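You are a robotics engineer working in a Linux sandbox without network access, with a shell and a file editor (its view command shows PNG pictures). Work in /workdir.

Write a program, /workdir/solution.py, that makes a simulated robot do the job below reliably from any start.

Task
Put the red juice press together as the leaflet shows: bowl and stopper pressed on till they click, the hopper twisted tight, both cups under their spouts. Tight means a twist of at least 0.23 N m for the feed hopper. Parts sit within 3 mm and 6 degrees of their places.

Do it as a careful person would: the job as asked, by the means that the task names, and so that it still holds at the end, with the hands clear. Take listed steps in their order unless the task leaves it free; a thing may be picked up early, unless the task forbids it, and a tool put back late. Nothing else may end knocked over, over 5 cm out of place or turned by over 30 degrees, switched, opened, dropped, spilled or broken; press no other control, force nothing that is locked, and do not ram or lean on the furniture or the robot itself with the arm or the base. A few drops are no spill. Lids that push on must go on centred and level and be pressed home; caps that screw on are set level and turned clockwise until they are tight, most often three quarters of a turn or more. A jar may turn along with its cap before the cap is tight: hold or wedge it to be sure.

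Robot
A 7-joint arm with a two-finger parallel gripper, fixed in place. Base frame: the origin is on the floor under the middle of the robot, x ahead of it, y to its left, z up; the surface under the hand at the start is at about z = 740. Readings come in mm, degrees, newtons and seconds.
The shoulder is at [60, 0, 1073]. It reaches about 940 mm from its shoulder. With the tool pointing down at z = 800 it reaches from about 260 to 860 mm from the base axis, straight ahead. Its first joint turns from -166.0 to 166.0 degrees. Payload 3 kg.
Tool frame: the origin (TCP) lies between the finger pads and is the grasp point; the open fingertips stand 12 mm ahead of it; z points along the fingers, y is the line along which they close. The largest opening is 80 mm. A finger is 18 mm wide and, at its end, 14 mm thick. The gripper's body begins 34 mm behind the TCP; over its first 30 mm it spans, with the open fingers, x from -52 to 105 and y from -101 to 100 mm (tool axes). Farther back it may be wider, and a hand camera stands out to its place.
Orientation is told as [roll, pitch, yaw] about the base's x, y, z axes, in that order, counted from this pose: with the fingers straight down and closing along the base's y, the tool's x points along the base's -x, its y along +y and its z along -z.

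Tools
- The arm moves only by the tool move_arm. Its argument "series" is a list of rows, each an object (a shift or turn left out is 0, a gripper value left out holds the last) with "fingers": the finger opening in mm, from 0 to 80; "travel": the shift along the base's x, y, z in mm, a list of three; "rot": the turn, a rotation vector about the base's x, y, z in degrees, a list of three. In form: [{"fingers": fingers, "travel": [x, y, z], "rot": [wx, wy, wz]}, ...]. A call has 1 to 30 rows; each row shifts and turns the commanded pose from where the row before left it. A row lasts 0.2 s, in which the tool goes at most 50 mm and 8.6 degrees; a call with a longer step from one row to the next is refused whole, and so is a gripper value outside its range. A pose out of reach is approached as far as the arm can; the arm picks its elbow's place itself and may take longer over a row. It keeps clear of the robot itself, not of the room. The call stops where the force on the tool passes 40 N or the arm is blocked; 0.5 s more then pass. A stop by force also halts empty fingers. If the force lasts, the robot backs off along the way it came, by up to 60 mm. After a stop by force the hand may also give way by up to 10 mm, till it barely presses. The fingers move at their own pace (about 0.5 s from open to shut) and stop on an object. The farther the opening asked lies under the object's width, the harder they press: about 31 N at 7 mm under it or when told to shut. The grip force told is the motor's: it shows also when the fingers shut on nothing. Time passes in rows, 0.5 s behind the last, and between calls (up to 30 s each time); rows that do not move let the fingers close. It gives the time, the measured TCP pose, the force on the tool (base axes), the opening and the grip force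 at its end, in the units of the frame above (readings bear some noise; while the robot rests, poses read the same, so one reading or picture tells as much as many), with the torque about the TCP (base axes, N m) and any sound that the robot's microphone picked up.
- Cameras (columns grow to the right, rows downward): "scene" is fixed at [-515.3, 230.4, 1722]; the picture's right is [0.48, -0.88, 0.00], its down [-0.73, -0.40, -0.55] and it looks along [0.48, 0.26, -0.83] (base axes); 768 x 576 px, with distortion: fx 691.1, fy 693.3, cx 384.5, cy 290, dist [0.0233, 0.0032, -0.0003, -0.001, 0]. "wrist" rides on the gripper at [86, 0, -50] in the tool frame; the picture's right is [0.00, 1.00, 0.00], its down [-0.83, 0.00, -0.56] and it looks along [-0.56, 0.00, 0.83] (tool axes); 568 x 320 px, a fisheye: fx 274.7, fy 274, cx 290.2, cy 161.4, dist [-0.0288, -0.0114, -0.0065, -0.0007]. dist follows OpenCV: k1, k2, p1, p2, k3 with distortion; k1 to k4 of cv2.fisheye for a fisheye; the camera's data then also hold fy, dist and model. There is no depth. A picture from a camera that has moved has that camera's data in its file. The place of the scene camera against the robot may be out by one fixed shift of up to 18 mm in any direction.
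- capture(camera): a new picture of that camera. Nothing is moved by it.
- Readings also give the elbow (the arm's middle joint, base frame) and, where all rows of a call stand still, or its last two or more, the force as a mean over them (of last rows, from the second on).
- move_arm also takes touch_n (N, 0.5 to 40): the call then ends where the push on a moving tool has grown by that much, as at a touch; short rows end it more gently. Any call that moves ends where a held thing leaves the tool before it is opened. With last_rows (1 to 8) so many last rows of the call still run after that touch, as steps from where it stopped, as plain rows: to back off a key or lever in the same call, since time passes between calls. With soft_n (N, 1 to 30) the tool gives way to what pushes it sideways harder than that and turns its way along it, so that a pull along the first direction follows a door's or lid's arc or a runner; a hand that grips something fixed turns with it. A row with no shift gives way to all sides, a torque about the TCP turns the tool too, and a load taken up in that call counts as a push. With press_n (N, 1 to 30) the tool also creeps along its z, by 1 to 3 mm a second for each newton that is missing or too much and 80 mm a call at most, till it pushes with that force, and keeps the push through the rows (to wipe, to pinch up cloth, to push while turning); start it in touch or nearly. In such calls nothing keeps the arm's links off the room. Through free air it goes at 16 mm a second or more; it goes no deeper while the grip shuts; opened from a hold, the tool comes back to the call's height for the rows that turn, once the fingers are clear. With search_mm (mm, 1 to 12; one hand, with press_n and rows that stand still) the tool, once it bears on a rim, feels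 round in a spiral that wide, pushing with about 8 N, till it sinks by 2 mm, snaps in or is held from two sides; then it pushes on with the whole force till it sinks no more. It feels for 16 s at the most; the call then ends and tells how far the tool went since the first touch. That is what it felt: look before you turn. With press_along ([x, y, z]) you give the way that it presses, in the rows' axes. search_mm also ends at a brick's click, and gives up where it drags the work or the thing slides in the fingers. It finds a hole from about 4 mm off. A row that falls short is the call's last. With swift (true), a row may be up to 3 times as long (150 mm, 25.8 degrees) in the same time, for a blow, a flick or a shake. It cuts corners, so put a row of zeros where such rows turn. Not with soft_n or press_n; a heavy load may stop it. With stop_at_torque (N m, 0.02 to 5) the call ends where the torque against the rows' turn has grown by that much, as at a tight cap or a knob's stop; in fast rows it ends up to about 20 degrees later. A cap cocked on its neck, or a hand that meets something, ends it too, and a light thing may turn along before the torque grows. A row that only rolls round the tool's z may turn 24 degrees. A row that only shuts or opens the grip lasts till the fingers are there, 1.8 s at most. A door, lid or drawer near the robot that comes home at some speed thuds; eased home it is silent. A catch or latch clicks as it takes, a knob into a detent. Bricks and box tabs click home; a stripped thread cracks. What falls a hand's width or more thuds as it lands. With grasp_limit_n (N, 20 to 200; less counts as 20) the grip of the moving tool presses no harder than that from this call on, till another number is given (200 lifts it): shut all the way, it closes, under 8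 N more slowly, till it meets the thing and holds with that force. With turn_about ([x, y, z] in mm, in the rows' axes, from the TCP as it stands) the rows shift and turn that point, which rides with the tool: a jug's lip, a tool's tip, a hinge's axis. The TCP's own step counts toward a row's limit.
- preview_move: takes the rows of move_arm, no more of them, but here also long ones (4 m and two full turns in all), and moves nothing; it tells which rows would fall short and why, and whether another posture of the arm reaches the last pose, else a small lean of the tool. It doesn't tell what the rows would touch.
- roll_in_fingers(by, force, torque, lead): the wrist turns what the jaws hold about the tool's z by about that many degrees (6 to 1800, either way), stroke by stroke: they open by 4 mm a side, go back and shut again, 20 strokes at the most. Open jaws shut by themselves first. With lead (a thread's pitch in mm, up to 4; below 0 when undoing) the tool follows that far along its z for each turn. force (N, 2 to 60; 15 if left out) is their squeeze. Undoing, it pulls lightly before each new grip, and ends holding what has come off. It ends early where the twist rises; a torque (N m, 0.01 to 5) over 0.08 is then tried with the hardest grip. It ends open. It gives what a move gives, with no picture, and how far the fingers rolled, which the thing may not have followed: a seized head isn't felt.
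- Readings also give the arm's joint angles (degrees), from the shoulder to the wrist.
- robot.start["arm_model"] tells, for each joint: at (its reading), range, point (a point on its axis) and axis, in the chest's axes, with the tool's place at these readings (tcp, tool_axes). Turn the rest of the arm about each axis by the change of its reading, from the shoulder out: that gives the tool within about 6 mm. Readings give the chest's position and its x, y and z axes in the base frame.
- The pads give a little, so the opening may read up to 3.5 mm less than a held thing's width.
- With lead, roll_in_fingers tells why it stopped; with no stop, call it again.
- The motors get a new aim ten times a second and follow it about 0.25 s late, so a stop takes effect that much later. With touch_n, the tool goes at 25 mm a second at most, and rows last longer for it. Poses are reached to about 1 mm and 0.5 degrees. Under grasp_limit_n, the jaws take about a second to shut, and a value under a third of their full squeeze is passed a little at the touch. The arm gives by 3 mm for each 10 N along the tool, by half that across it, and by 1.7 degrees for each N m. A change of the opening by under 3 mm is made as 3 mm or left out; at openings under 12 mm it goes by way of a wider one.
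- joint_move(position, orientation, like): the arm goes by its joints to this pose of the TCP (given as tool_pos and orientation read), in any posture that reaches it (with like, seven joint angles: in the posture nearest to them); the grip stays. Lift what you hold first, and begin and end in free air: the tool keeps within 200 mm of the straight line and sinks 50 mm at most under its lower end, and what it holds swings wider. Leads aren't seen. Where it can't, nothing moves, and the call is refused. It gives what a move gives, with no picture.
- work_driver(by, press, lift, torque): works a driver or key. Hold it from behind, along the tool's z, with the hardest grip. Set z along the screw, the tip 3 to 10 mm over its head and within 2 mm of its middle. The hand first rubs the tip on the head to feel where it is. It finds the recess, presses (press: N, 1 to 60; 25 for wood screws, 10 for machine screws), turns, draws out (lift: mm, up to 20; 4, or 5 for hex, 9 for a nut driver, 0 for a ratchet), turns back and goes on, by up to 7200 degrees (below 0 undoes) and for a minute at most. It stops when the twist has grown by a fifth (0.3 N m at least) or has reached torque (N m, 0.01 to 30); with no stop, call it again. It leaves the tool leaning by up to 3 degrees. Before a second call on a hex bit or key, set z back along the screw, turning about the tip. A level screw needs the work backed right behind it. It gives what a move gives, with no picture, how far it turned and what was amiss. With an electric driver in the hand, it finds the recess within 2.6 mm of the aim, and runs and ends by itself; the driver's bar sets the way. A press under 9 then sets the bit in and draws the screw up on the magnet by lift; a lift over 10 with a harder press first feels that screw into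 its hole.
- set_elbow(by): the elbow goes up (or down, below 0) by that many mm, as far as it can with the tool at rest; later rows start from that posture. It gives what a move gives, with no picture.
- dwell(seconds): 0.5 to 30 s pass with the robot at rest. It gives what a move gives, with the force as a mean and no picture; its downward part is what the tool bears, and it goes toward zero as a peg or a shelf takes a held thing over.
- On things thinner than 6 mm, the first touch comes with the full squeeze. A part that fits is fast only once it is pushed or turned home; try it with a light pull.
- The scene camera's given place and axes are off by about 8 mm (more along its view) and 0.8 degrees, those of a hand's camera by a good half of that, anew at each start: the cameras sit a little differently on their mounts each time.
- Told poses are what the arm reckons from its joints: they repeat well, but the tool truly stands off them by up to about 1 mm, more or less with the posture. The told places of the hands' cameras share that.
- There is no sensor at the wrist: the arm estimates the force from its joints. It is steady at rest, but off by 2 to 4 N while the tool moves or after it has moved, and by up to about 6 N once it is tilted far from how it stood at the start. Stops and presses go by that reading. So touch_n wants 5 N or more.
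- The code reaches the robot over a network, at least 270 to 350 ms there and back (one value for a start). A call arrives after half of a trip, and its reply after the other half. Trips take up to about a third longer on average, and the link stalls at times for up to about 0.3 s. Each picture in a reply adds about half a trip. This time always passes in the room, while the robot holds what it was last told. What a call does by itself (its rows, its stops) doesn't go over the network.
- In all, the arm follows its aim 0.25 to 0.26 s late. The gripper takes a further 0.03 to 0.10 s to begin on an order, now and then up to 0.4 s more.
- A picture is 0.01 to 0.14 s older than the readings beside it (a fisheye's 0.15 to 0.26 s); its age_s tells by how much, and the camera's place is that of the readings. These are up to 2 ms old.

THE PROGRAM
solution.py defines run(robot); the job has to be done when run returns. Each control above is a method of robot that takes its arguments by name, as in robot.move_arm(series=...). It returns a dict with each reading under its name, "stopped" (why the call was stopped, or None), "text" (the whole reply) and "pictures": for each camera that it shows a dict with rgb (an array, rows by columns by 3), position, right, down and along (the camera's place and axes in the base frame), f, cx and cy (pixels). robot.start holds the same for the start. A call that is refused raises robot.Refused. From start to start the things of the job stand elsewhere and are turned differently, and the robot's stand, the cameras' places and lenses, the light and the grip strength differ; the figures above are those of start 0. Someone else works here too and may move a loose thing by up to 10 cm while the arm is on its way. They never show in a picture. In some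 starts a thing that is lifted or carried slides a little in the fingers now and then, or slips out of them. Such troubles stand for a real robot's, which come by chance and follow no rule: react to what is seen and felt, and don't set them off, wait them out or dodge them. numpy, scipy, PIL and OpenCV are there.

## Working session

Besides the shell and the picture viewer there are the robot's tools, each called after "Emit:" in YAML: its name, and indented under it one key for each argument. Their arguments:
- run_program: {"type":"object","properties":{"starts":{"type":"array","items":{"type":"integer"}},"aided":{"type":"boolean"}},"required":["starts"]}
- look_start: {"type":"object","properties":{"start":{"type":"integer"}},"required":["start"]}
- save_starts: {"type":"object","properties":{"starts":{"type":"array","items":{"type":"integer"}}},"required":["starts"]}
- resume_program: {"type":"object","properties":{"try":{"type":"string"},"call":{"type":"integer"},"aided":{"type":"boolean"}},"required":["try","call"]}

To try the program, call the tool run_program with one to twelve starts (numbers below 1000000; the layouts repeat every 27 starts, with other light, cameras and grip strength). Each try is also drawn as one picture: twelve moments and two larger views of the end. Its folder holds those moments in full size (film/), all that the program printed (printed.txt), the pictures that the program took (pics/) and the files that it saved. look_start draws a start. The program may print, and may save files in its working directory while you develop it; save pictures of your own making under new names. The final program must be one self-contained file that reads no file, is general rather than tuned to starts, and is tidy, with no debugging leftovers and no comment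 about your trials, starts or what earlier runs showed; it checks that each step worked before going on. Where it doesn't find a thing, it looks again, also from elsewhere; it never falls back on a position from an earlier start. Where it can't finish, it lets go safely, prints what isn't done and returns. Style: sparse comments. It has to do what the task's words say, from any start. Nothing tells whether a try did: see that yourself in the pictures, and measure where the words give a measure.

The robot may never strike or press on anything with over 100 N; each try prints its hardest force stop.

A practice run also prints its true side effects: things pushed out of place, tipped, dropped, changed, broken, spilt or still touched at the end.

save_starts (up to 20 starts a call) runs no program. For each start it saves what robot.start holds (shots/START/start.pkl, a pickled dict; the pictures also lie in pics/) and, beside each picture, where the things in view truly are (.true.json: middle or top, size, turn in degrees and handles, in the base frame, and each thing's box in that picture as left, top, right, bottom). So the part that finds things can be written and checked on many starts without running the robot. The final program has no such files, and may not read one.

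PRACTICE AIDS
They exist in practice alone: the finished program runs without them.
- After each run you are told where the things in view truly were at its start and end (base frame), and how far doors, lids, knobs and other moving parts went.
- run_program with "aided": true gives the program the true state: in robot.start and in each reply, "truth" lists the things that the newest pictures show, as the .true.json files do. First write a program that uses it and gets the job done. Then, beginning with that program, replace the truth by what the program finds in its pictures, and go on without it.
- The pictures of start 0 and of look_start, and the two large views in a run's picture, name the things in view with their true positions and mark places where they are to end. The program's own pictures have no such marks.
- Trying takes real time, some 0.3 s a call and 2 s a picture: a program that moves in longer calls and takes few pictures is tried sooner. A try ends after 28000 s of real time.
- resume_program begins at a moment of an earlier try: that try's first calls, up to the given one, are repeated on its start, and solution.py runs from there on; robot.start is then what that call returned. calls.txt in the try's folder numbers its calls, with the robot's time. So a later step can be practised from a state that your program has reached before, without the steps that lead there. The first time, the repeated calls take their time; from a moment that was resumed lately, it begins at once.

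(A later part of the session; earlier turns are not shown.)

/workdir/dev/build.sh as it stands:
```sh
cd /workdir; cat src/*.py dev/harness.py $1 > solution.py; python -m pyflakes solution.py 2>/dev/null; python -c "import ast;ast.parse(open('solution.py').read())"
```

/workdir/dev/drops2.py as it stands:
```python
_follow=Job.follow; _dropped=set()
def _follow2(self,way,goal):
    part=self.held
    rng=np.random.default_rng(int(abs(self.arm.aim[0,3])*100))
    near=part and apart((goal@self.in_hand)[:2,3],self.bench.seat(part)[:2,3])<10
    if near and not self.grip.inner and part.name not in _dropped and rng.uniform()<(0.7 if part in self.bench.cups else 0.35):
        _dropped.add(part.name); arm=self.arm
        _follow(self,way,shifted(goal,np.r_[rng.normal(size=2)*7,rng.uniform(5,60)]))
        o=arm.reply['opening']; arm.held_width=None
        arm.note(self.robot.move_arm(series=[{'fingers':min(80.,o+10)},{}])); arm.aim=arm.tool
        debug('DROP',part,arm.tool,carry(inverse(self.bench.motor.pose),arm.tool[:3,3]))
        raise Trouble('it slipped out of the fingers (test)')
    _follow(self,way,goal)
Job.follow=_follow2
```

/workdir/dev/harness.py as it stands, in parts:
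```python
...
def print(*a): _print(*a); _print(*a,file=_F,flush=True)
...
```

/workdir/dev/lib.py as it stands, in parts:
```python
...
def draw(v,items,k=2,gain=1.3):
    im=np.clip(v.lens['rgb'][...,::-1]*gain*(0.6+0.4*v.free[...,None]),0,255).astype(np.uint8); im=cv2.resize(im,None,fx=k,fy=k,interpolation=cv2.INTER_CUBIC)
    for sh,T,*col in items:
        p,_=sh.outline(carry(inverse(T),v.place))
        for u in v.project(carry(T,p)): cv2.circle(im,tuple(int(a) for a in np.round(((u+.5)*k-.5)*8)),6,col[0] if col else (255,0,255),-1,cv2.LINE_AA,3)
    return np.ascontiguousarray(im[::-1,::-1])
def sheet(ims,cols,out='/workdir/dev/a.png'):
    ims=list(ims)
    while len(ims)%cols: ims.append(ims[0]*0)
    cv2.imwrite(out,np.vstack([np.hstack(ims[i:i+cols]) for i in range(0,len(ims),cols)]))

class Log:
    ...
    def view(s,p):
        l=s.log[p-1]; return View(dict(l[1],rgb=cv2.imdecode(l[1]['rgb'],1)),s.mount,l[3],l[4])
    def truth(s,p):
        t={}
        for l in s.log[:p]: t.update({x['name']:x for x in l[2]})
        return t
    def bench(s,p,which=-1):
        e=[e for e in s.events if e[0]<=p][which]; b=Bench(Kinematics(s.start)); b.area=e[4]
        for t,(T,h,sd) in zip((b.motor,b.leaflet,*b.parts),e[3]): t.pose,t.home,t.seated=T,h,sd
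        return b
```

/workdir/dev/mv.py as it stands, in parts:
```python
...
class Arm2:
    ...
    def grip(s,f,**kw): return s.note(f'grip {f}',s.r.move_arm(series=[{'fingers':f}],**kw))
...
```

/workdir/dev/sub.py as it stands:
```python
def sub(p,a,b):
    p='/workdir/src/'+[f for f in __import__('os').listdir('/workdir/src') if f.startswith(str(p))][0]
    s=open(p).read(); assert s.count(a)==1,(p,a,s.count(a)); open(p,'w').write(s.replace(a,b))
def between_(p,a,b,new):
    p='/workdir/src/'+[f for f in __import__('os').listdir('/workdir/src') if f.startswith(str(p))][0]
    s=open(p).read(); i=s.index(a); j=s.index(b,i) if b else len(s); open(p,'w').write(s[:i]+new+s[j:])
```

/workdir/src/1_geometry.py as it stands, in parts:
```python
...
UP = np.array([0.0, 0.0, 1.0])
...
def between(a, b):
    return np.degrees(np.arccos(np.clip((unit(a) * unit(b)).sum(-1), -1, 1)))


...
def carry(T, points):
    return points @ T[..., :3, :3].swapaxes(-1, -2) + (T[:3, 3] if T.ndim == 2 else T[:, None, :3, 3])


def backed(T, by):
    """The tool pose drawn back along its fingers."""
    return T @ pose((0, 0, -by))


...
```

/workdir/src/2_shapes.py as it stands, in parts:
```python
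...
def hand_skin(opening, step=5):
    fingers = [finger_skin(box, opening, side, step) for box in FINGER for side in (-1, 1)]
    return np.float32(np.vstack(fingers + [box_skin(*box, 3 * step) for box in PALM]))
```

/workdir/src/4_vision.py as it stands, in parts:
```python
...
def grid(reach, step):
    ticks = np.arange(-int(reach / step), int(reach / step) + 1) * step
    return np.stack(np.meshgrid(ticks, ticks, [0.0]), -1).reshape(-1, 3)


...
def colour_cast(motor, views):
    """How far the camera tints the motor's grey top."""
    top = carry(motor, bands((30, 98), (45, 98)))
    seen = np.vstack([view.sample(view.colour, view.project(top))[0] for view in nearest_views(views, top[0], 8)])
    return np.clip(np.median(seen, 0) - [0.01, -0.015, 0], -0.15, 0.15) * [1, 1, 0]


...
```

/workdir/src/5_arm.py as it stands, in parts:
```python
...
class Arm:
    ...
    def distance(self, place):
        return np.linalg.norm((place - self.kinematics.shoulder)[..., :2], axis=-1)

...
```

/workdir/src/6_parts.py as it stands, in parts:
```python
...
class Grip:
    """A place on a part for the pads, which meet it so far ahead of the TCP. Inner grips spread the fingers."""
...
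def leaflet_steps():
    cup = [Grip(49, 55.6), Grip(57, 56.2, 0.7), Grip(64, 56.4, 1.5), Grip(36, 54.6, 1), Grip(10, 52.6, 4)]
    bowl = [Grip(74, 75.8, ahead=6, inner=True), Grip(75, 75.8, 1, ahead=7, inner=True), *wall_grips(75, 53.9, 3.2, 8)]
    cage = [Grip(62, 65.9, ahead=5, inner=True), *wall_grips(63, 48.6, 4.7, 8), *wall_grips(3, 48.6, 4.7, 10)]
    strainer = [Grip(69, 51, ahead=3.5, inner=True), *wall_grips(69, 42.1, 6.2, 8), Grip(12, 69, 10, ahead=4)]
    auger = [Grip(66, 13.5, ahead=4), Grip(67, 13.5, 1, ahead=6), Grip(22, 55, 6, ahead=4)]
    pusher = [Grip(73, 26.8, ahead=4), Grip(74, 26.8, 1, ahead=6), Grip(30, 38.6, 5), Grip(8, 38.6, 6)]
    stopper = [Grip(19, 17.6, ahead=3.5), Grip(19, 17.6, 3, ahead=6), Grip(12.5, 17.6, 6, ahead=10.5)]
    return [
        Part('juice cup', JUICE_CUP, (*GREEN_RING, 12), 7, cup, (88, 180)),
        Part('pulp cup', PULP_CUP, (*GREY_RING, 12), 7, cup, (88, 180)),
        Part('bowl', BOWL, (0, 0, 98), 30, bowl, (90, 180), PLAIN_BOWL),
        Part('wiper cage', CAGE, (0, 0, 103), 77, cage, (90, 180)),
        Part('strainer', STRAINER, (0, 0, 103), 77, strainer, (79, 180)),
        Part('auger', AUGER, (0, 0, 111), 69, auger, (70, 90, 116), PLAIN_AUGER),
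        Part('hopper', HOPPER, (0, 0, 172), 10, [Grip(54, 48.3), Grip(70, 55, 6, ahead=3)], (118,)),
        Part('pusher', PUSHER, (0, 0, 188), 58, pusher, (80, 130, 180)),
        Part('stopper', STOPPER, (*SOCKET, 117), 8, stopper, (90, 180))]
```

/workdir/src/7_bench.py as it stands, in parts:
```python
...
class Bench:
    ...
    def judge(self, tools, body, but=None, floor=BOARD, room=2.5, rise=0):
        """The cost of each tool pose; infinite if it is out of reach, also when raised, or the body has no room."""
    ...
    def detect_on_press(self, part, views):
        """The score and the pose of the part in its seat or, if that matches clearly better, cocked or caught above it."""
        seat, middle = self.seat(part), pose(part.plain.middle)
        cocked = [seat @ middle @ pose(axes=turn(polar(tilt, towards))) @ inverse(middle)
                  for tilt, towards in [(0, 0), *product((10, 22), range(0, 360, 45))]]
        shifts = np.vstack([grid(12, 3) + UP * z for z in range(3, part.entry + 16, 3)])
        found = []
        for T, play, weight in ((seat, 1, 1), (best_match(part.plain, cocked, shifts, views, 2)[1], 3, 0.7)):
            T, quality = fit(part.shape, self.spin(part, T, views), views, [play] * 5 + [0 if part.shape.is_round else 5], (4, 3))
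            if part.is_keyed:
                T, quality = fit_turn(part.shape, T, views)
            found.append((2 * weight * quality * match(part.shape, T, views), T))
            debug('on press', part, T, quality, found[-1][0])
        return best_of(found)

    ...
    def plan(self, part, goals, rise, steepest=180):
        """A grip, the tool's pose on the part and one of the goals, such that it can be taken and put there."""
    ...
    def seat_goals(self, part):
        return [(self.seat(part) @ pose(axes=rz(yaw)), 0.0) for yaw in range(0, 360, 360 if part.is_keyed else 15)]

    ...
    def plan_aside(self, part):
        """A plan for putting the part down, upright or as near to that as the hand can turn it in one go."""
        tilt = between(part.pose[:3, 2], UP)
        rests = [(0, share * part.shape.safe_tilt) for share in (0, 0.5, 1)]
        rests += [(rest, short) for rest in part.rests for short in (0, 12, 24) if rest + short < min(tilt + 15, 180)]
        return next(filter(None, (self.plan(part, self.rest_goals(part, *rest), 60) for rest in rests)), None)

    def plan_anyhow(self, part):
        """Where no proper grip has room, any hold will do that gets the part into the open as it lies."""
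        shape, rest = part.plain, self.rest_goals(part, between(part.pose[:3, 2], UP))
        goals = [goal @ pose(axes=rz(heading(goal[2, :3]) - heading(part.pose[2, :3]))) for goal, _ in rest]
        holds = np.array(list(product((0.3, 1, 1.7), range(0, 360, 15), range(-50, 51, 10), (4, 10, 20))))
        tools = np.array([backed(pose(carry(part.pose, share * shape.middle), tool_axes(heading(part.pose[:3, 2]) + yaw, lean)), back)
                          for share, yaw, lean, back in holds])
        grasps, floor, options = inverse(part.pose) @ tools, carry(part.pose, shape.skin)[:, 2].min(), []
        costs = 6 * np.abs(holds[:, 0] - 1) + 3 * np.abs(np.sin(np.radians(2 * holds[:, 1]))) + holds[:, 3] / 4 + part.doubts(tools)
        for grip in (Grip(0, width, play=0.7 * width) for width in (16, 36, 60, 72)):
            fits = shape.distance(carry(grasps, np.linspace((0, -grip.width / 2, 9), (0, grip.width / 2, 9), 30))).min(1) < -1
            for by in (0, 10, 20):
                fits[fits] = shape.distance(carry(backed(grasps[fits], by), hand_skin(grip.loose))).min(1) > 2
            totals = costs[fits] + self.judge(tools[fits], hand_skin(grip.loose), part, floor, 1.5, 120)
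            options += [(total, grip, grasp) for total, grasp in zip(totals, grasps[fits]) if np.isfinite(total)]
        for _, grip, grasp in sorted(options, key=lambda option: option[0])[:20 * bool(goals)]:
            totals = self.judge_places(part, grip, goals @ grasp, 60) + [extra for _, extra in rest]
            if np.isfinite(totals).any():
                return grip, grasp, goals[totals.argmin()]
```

View /tmp/a.png

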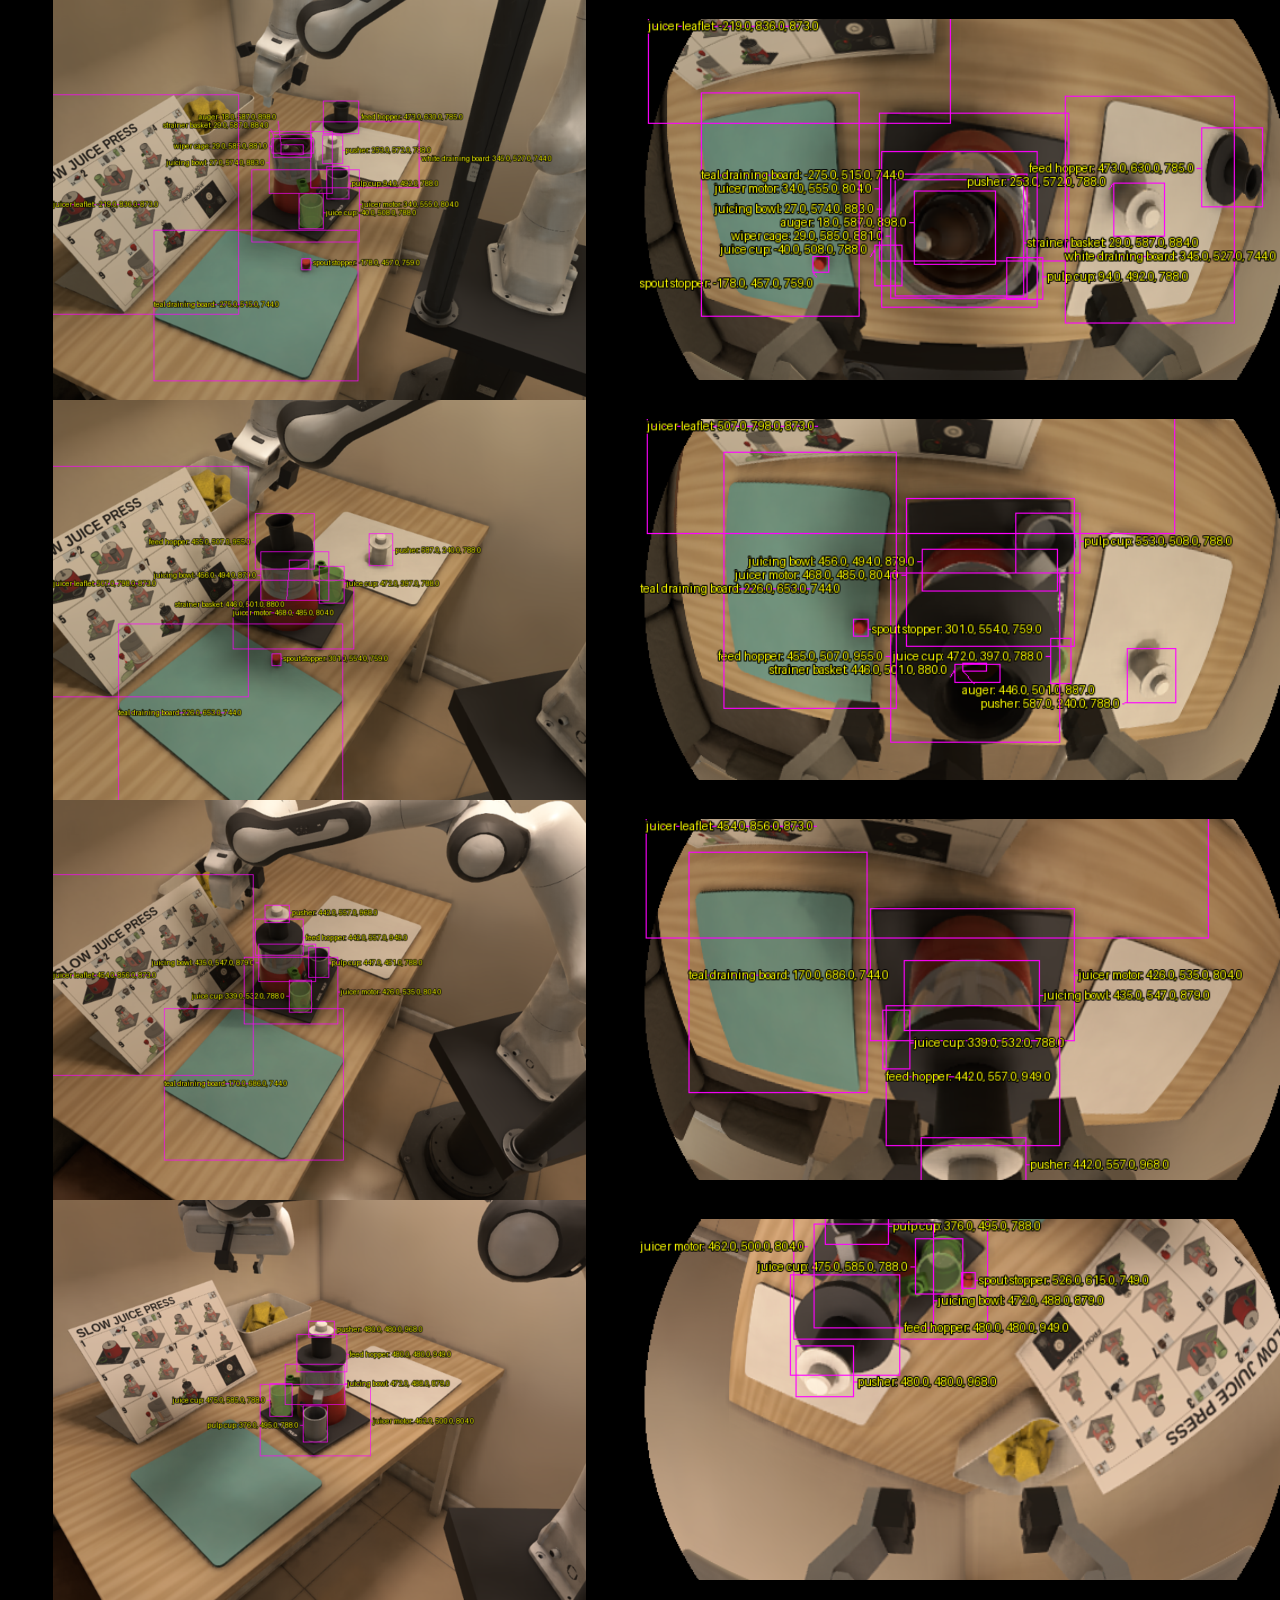

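```bash
cd /workdir && python3 - <<'E'
import glob,collections,re
c=collections.Counter(); n=0; withslip=0
for f in sorted(glob.glob('runs/*/printed.txt')):
    t=open(f).read()
    if int(f.split('/')[1][:3])<50 or '(test)' in t or 'assembled' not in t and 'Not done' not in t: continue
    n+=1; s=re.findall(r'^([a-z ]+): it slipped out of the fingers$',t,re.M); c.update(s); withslip+=bool(s)
print(n,withslip,c)
E
cat > dev/t48.py <<'E'
exec(open('/workdir/dev/lib.py').read())
OWN={'hopper':'feed hopper','auger':'auger','pusher':'pusher'}
for run,p,name in (('098_start23',82,'hopper'),('098_start7',73,'auger'),('098_start7',84,'auger')):
    L=Log(run); b=L.bench(p); part=next(x for x in b.parts if x.name==name); vs=[L.view(i) for i in range(p-2,p+1)]
    p0=[e for e in L.events if e[1][0]=='calibrated'][-1][0]; cast=colour_cast(L.bench(p0).motor.pose,[L.view(i) for i in range(p0-7,p0+1)])
    for v in vs: v.colour-=cast
    t0=time.process_time(); sc,T=b.detect_on_press(part,vs); t=L.truth(p)[OWN[name]]
    print(run,p,name,round(sc,3),carry(T,part.shape.middle)-t['centre'],between(T[:3,2],UP),t['tilt'],time.process_time()-t0)
    part.pose=T; part.failed_grasps=[]
    for kind,f in (('seat',lambda:b.plan(part,b.seat_goals(part),part.entry+40,35)),('aside',lambda:b.plan_aside(part)),('any',lambda:b.plan_anyhow(part))):
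        pl=f()
        if pl: print('   ',kind,pl[0].height,pl[0].width,pl[1][:3,3],between(pl[1][:3,2],-UP)); break
    else: print('    none')
E
python3 dev/t48.py
```

```text
127 24 Counter({'juice cup': 13, 'stopper': 7, 'pulp cup': 6, 'pusher': 5, 'auger': 4, 'hopper': 1})
098_start23 82 hopper 0.053 [ 6.84 -3.32 -0.89] 9.525490472664714 10 0.4782917540000001
    seat 54 48.3 [ 0.  0. 54.] 5.000000001309862
098_start7 73 auger 0.075 [-0.65 -0.39 -0.74] 23.114670297381377 21 1.3711475649999998
    any 0 60 [ 0.43  1.51 64.88] 23.114670297381362
098_start7 84 auger 0.032 [13.71 -4.88 24.82] 21.020772762148596 29 1.1997365329999994
    seat 66 13.5 [-0.46 -0.52 69.94] 10.000000000649905
```

```bash
cd /workdir && python3 - <<'E'
exec(open('/workdir/dev/sub.py').read())
sub(7,"*product((10, 22), range(0, 360, 45))]]","*product((10, 20, 31), range(0, 360, 30))]]")
sub(7,"shifts = np.vstack([grid(12, 3) + UP * z for z in range(3, part.entry + 16, 3)])","shifts = np.vstack([grid(18, 3) + UP * z for z in range(3, min(part.entry, 40) + 16, 3)])")
E
python3 dev/t48.py
python3 - <<'E'
exec(open('/workdir/dev/lib.py').read())
ims=[]
for run,p,name in (('098_start23',82,'hopper'),('098_start7',84,'auger')):
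    L=Log(run); b=L.bench(p); part=next(x for x in b.parts if x.name==name); vs=[L.view(i) for i in range(p-2,p+1)]
    sc,T=b.detect_on_press(part,vs)
    ims+=[draw(v,[(part.shape,T)],1,1.6) for v in vs]
sheet(ims,3,'/tmp/a.png')
E
```

```text
098_start23 82 hopper 0.354 [-0.62  1.04  1.04] 9.916670455984407 10 1.1618095349999997
    seat 54 48.3 [ 0.  0. 54.] 5.000000001309862
098_start7 73 auger 0.073 [-0.65 -1.89 -0.86] 20.810769951860976 21 2.17806817
    any 0 60 [-0.33  1.38 64.94] 20.810769951860976
098_start7 84 auger 0.085 [ 2.56 -0.61 -1.53] 31.372329058683135 29 1.8806673440000008
    any 0 60 [ 0.6  -1.99 64.62] 31.37232905868311
```

View /tmp/a.png

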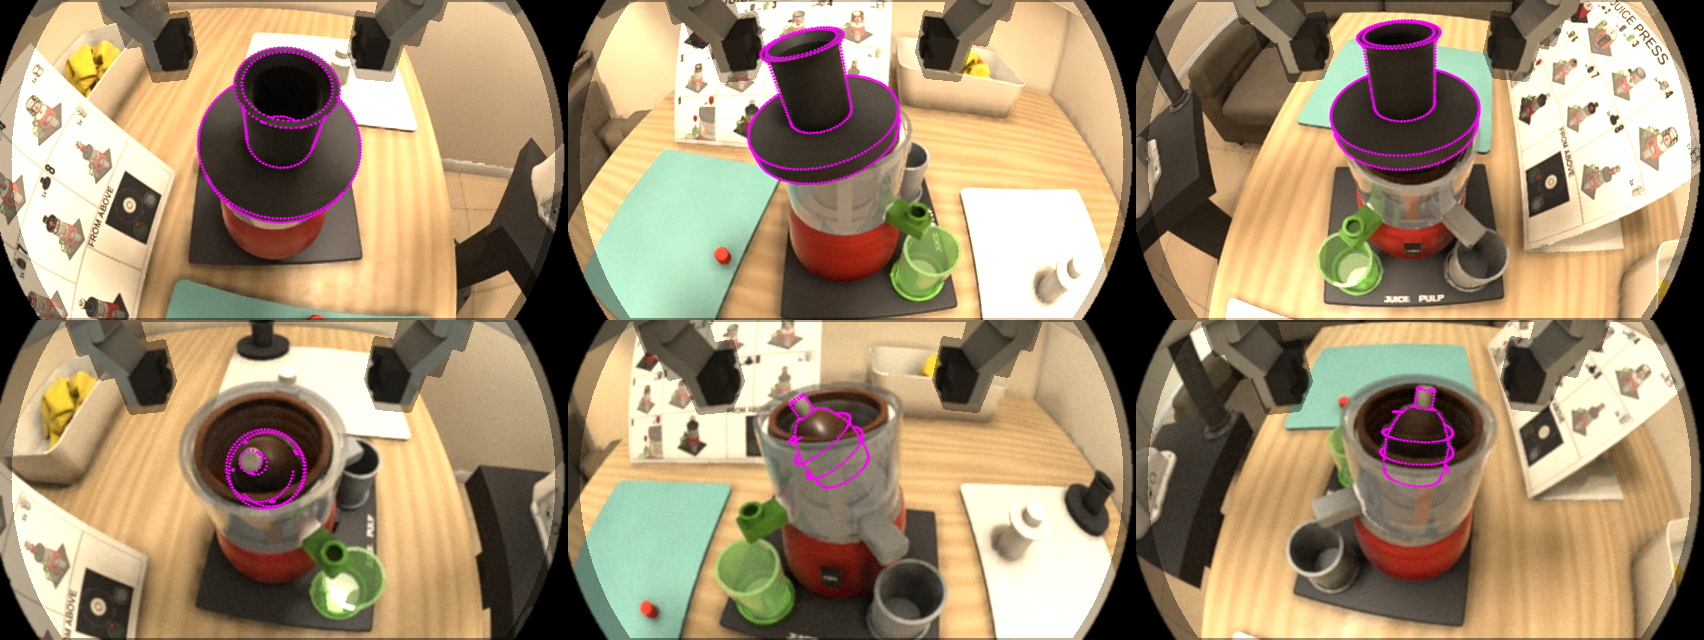

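```bash
cd /workdir && python3 - <<'E'
exec(open('/workdir/dev/sub.py').read())
sub(7,"range(3, min(part.entry, 40) + 16, 3)])","range(3, part.entry + 16, 3)])")
sub(7,"""            fits = shape.distance(carry(grasps, np.linspace((0, -grip.width / 2, 9), (0, grip.width / 2, 9), 30))).min(1) < -1
            for by in (0, 10, 20):
                fits[fits] = shape.distance(carry(backed(grasps[fits], by), hand_skin(grip.loose))).min(1) > 2
            totals = costs[fits] + self.judge(tools[fits], hand_skin(grip.loose), part, floor, 1.5, 120)
""","""            hand, gap = hand_skin(grip.loose), np.linspace((0, -grip.width / 2, 9), (0, grip.width / 2, 9), 30)
            fits = shape.distance(carry(grasps, gap)).min(1) < -1
            for by in (0, 10, 20):
                fits[fits] = shape.distance(carry(backed(grasps[fits], by), hand)).min(1) > 2
            totals = costs[fits] + self.judge(tools[fits], np.vstack([hand, gap]), part, floor, 1.5, 120)
""")
sub(6,"Grip(67, 13.5, 1, ahead=6), Grip(22, 55, 6, ahead=4)]","Grip(67, 13.5, 1, ahead=6), Grip(68.5, 13.5, 7, ahead=8.5), Grip(22, 55, 6, ahead=4)]")
E
python3 dev/t48.py
```

```text
098_start23 82 hopper 0.354 [-0.62  1.04  1.04] 9.916670455984407 10 1.136246994
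    seat 54 48.3 [ 0.  0. 54.] 5.000000001309862
098_start7 73 auger 0.073 [-0.65 -1.89 -0.86] 20.810769951860976 21 2.568782146
    seat 68.5 13.5 [-0.34  1.44 76.87] 10.000000000649905
098_start7 84 auger 0.085 [ 2.56 -0.61 -1.53] 31.372329058683135 29 2.110325939999999
    aside 68.5 13.5 [ 1.59 -5.23 75.01] 40.00000000013658
```

```bash
cd /workdir && sed -i 's/(0.7 if part in self.bench.cups else 0.35)/(0.3 if part in self.bench.cups else 0.15 if part.shape is STOPPER else 0.6)/' dev/drops2.py && sh dev/build.sh dev/drops2.py
```

```text
(no output)
```

Emit:
run_program:
  starts: [7,23,6,11,17,21,26]
  aided: true

```text
start 7: the program ran to its end; ended at 4364 s after 2215 calls; force stops 0; side effects: jc pusher on the floor; picture: runs/099_start7/film.png
truly, at the start (base frame, mm): juicer motor middle [35.0, 555.0, 804.0], turned -7.0 degrees; juice cup middle [-264.0, 353.0, 784.0], turned -86.0 degrees; pulp cup middle [371.0, 363.0, 784.0], turned -33.0 degrees; wiper cage middle [-380.0, 421.0, 782.0], turned 57.0 degrees; strainer basket middle [506.0, 457.0, 782.0], turned -2.0 degrees; auger middle [380.0, 446.0, 784.0], turned -94.0 degrees; pusher middle [253.0, 572.0, 788.0], turned -80.0 degrees; juicing bowl middle [-344.0, 628.0, 789.0], turned 19.0 degrees; feed hopper middle [473.0, 630.0, 785.0], turned 119.0 degrees; spout stopper middle [-178.0, 457.0, 759.0], turned -66.0 degrees; white draining board middle [345.0, 527.0, 744.0], turned -1.0 degrees
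truly, at the end (base frame, mm): juicer motor middle [35.0, 555.0, 804.0], turned -7.0 degrees; juice cup middle [-40.0, 507.0, 788.0], turned 77.0 degrees; pulp cup middle [96.0, 493.0, 788.0], turned 101.0 degrees; pusher middle [-279.0, -639.0, 26.0], turned 122.0 degrees; juicing bowl middle [37.0, 570.0, 879.0], turned -6.0 degrees; feed hopper middle [38.0, 582.0, 949.0], turned -82.0 degrees; spout stopper middle [-178.0, 457.0, 759.0], turned -66.0 degrees; teal draining board middle [-275.0, 515.0, 744.0], turned 1.0 degrees
pulp cup: it slipped out of the fingers (test)
wiper cage: it does not go in
auger: it slipped out of the fingers (test)
hopper: it slipped out of the fingers (test)
pusher: it slipped out of the fingers (test)
pusher: it was not found
pusher: it was not found
pusher: it was not found
pusher: it was not found
pusher: it was not found
pusher: it was not found
pusher: it was not found
pusher: it was not found
pusher: it was not found
pusher: it was not found
pusher: it was not found
pusher: it was not found
pusher: it was not found
pusher: it was not found
pusher: it was not found
Not done: pusher, stopper

start 23: the program ran to its end; ended at 813 s after 471 calls; force stops 0; side effects: none; picture: runs/099_start23/film.png
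truly, at the start (base frame, mm): juicer motor middle [468.0, 485.0, 804.0], turned 54.0 degrees; juice cup middle [167.0, 439.0, 781.0], turned -178.0 degrees; pulp cup middle [522.0, 179.0, 784.0], turned -26.0 degrees; wiper cage middle [138.0, 749.0, 782.0], turned 90.0 degrees; strainer basket middle [657.0, 129.0, 785.0], turned 48.0 degrees; auger middle [491.0, 275.0, 784.0], turned 46.0 degrees; pusher middle [587.0, 240.0, 788.0], turned 25.0 degrees; juicing bowl middle [327.0, 677.0, 789.0], turned -142.0 degrees; feed hopper middle [807.0, 232.0, 783.0], turned -65.0 degrees; spout stopper middle [301.0, 554.0, 759.0], turned -40.0 degrees; white draining board middle [623.0, 235.0, 744.0], turned -43.0 degrees
truly, at the end (base frame, mm): juicer motor middle [468.0, 485.0, 804.0], turned 54.0 degrees; juice cup middle [473.0, 397.0, 788.0], turned 15.0 degrees; pusher middle [447.0, 501.0, 968.0], turned -50.0 degrees; juicing bowl middle [456.0, 494.0, 879.0], turned 53.0 degrees; feed hopper middle [447.0, 501.0, 949.0], turned 27.0 degrees; spout stopper middle [465.0, 423.0, 868.0], turned 81.0 degrees
pulp cup: it slipped out of the fingers (test)
auger: it slipped out of the fingers (test)
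The juice press is assembled.

start 6: the program ran to its end; ended at 3450 s after 1915 calls; force stops 0; side effects: none; picture: runs/099_start6/film.png
truly, at the start (base frame, mm): juicer motor middle [393.0, 493.0, 804.0], turned -45.0 degrees; juice cup middle [98.0, 555.0, 784.0], turned 27.0 degrees; pulp cup middle [460.0, 216.0, 784.0], turned -38.0 degrees; wiper cage middle [14.0, 720.0, 782.0], turned -1.0 degrees; strainer basket middle [648.0, 224.0, 785.0], turned -157.0 degrees; auger middle [479.0, 322.0, 784.0], turned 116.0 degrees; pusher middle [582.0, 369.0, 788.0], turned 47.0 degrees; juicing bowl middle [202.0, 795.0, 789.0], turned 103.0 degrees; feed hopper middle [811.0, 299.0, 783.0], turned -87.0 degrees; spout stopper middle [210.0, 531.0, 759.0], turned 88.0 degrees; teal draining board middle [165.0, 672.0, 744.0], turned -48.0 degrees
truly, at the end (base frame, mm): juicer motor middle [393.0, 493.0, 804.0], turned -45.0 degrees; juice cup middle [306.0, 502.0, 788.0], turned 168.0 degrees; pulp cup middle [404.0, 406.0, 788.0], turned -153.0 degrees; strainer basket middle [412.0, 513.0, 880.0], turned -133.0 degrees; auger middle [412.0, 512.0, 887.0], turned 64.0 degrees; pusher middle [665.0, 746.0, 780.0], turned 96.0 degrees; juicing bowl middle [404.0, 504.0, 879.0], turned -45.0 degrees; feed hopper middle [412.0, 513.0, 949.0], turned 153.0 degrees; spout stopper middle [210.0, 531.0, 759.0], turned 88.0 degrees
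hopper: it slipped out of the fingers (test)
pusher: it slipped out of the fingers (test)
pusher: it was not found
pusher: it was not found
pusher: it was not found
pusher: it was not found
pusher: it was not found
pusher: it was not found
pusher: it was not found
pusher: it was not found
pusher: it was not found
pusher: it was not found
pusher: it was not found
pusher: it was not found
pusher: it was not found
pusher: it was not found
pusher: it was not found
Not done: pusher, stopper

start 11: the program ran to its end; ended at 1101 s after 668 calls; force stops 0; side effects: none; picture: runs/099_start11/film.png
truly, at the start (base frame, mm): juicer motor middle [248.0, 583.0, 804.0], turned 40.0 degrees; juice cup middle [-74.0, 665.0, 784.0], turned -1.0 degrees; pulp cup middle [286.0, 262.0, 782.0], turned -101.0 degrees; wiper cage middle [-75.0, 824.0, 782.0], turned -55.0 degrees; strainer basket middle [523.0, 216.0, 785.0], turned -49.0 degrees; auger middle [359.0, 350.0, 784.0], turned 98.0 degrees; pusher middle [451.0, 500.0, 788.0], turned -101.0 degrees; juicing bowl middle [69.0, 850.0, 789.0], turned -55.0 degrees; feed hopper middle [595.0, 353.0, 785.0], turned 162.0 degrees; spout stopper middle [-16.0, 731.0, 759.0], turned 94.0 degrees; white draining board middle [460.0, 344.0, 744.0], turned -46.0 degrees
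truly, at the end (base frame, mm): juicer motor middle [248.0, 583.0, 804.0], turned 40.0 degrees; juice cup middle [232.0, 497.0, 788.0], turned -151.0 degrees; pulp cup middle [336.0, 586.0, 788.0], turned 149.0 degrees; pusher middle [230.0, 604.0, 968.0], turned -105.0 degrees; juicing bowl middle [238.0, 595.0, 879.0], turned 40.0 degrees; feed hopper middle [231.0, 604.0, 949.0], turned -17.0 degrees; spout stopper middle [231.0, 524.0, 868.0], turned 32.0 degrees
juice cup: it slipped out of the fingers (test)
auger: it slipped out of the fingers (test)
pusher: it slipped out of the fingers (test)
pusher: it slipped out of the fingers
The juice press is assembled.

start 17: the program ran to its end; ended at 2049 s after 1181 calls; force stops 0; side effects: jc pusher on the floor; picture: runs/099_start17/film.png
truly, at the start (base frame, mm): juicer motor middle [476.0, -371.0, 804.0], turned 136.0 degrees; juice cup middle [514.0, -168.0, 784.0], turned -49.0 degrees; pulp cup middle [222.0, -373.0, 781.0], turned -57.0 degrees; wiper cage middle [727.0, -10.0, 781.0], turned 174.0 degrees; strainer basket middle [151.0, -651.0, 785.0], turned -157.0 degrees; auger middle [264.0, -476.0, 784.0], turned -3.0 degrees; pusher middle [400.0, -587.0, 788.0], turned -71.0 degrees; juicing bowl middle [816.0, -209.0, 789.0], turned -122.0 degrees; feed hopper middle [330.0, -757.0, 785.0], turned 27.0 degrees; spout stopper middle [668.0, -377.0, 751.0], turned -163.0 degrees
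truly, at the end (base frame, mm): juicer motor middle [476.0, -371.0, 804.0], turned 136.0 degrees; pulp cup middle [465.0, -283.0, 788.0], turned 67.0 degrees; pusher middle [291.0, -69.0, 26.0], turned -136.0 degrees; juicing bowl middle [465.0, -382.0, 879.0], turned 136.0 degrees; feed hopper middle [457.0, -391.0, 949.0], turned 147.0 degrees; teal draining board middle [689.0, -173.0, 744.0], turned -128.0 degrees
pulp cup: it slipped out of the fingers (test)
hopper: it slipped out of the fingers (test)
pusher: it slipped out of the fingers (test)
pusher: it was not found
pusher: it was not found
pusher: it was not found
pusher: it was not found
pusher: it was not found
pusher: it was not found
pusher: it has moved
pusher: it was not found
pusher: it was not found
pusher: it was not found
pusher: it was not found
pusher: it was not found
pusher: it was not found
pusher: it was not found
pusher: it was not found
Not done: pusher, stopper

start 21: the program ran to its end; ended at 874 s after 487 calls; force stops 0; side effects: none; picture: runs/099_start21/film.png
truly, at the start (base frame, mm): juicer motor middle [442.0, 556.0, 804.0], turned 136.0 degrees; juice cup middle [48.0, 543.0, 781.0], turned -102.0 degrees; pulp cup middle [454.0, 180.0, 784.0], turned 130.0 degrees; wiper cage middle [146.0, 623.0, 782.0], turned -55.0 degrees; strainer basket middle [606.0, 163.0, 785.0], turned 14.0 degrees; auger middle [447.0, 302.0, 784.0], turned 7.0 degrees; pusher middle [565.0, 370.0, 788.0], turned -40.0 degrees; juicing bowl middle [218.0, 748.0, 789.0], turned -45.0 degrees; feed hopper middle [756.0, 268.0, 785.0], turned 166.0 degrees; spout stopper middle [275.0, 629.0, 759.0], turned 105.0 degrees; white draining board middle [581.0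, 280.0, 744.0], turned -42.0 degrees
truly, at the end (base frame, mm): juicer motor middle [442.0, 556.0, 804.0], turned 136.0 degrees; juice cup middle [530.0, 549.0, 788.0], turned -180.0 degrees; pulp cup middle [431.0, 643.0, 788.0], turned 154.0 degrees; pusher middle [422.0, 538.0, 968.0], turned 65.0 degrees; juicing bowl middle [431.0, 545.0, 879.0], turned 136.0 degrees; feed hopper middle [423.0, 537.0, 949.0], turned -35.0 degrees; spout stopper middle [502.0, 545.0, 868.0], turned -102.0 degrees
The juice press is assembled.

start 26: the program ran to its end; ended at 2229 s after 1277 calls; force stops 8, the hardest at 40 N; side effects: none; picture: runs/099_start26/film.png
truly, at the start (base frame, mm): juicer motor middle [382.0, 461.0, 804.0], turned 37.0 degrees; juice cup middle [105.0, 568.0, 784.0], turned -151.0 degrees; pulp cup middle [434.0, 219.0, 784.0], turned 62.0 degrees; wiper cage middle [14.0, 709.0, 782.0], turned 6.0 degrees; strainer basket middle [635.0, 202.0, 785.0], turned -138.0 degrees; auger middle [524.0, 281.0, 784.0], turned 37.0 degrees; pusher middle [610.0, 386.0, 788.0], turned 128.0 degrees; juicing bowl middle [300.0, 709.0, 789.0], turned 34.0 degrees; feed hopper middle [742.0, 320.0, 785.0], turned 90.0 degrees; spout stopper middle [93.0, 795.0, 759.0], turned 105.0 degrees
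truly, at the end (base frame, mm): juicer motor middle [383.0, 462.0, 804.0], turned 37.0 degrees; juice cup middle [362.0, 378.0, 788.0], turned 131.0 degrees; pusher middle [367.0, 484.0, 968.0], turned 159.0 degrees; juicing bowl middle [373.0, 474.0, 879.0], turned 37.0 degrees; feed hopper middle [366.0, 484.0, 949.0], turned 63.0 degrees; spout stopper middle [362.0, 404.0, 868.0], turned 108.0 degrees
hopper: it slipped out of the fingers (test)
stopper: it slipped out of the fingers
The juice press is assembled.
```

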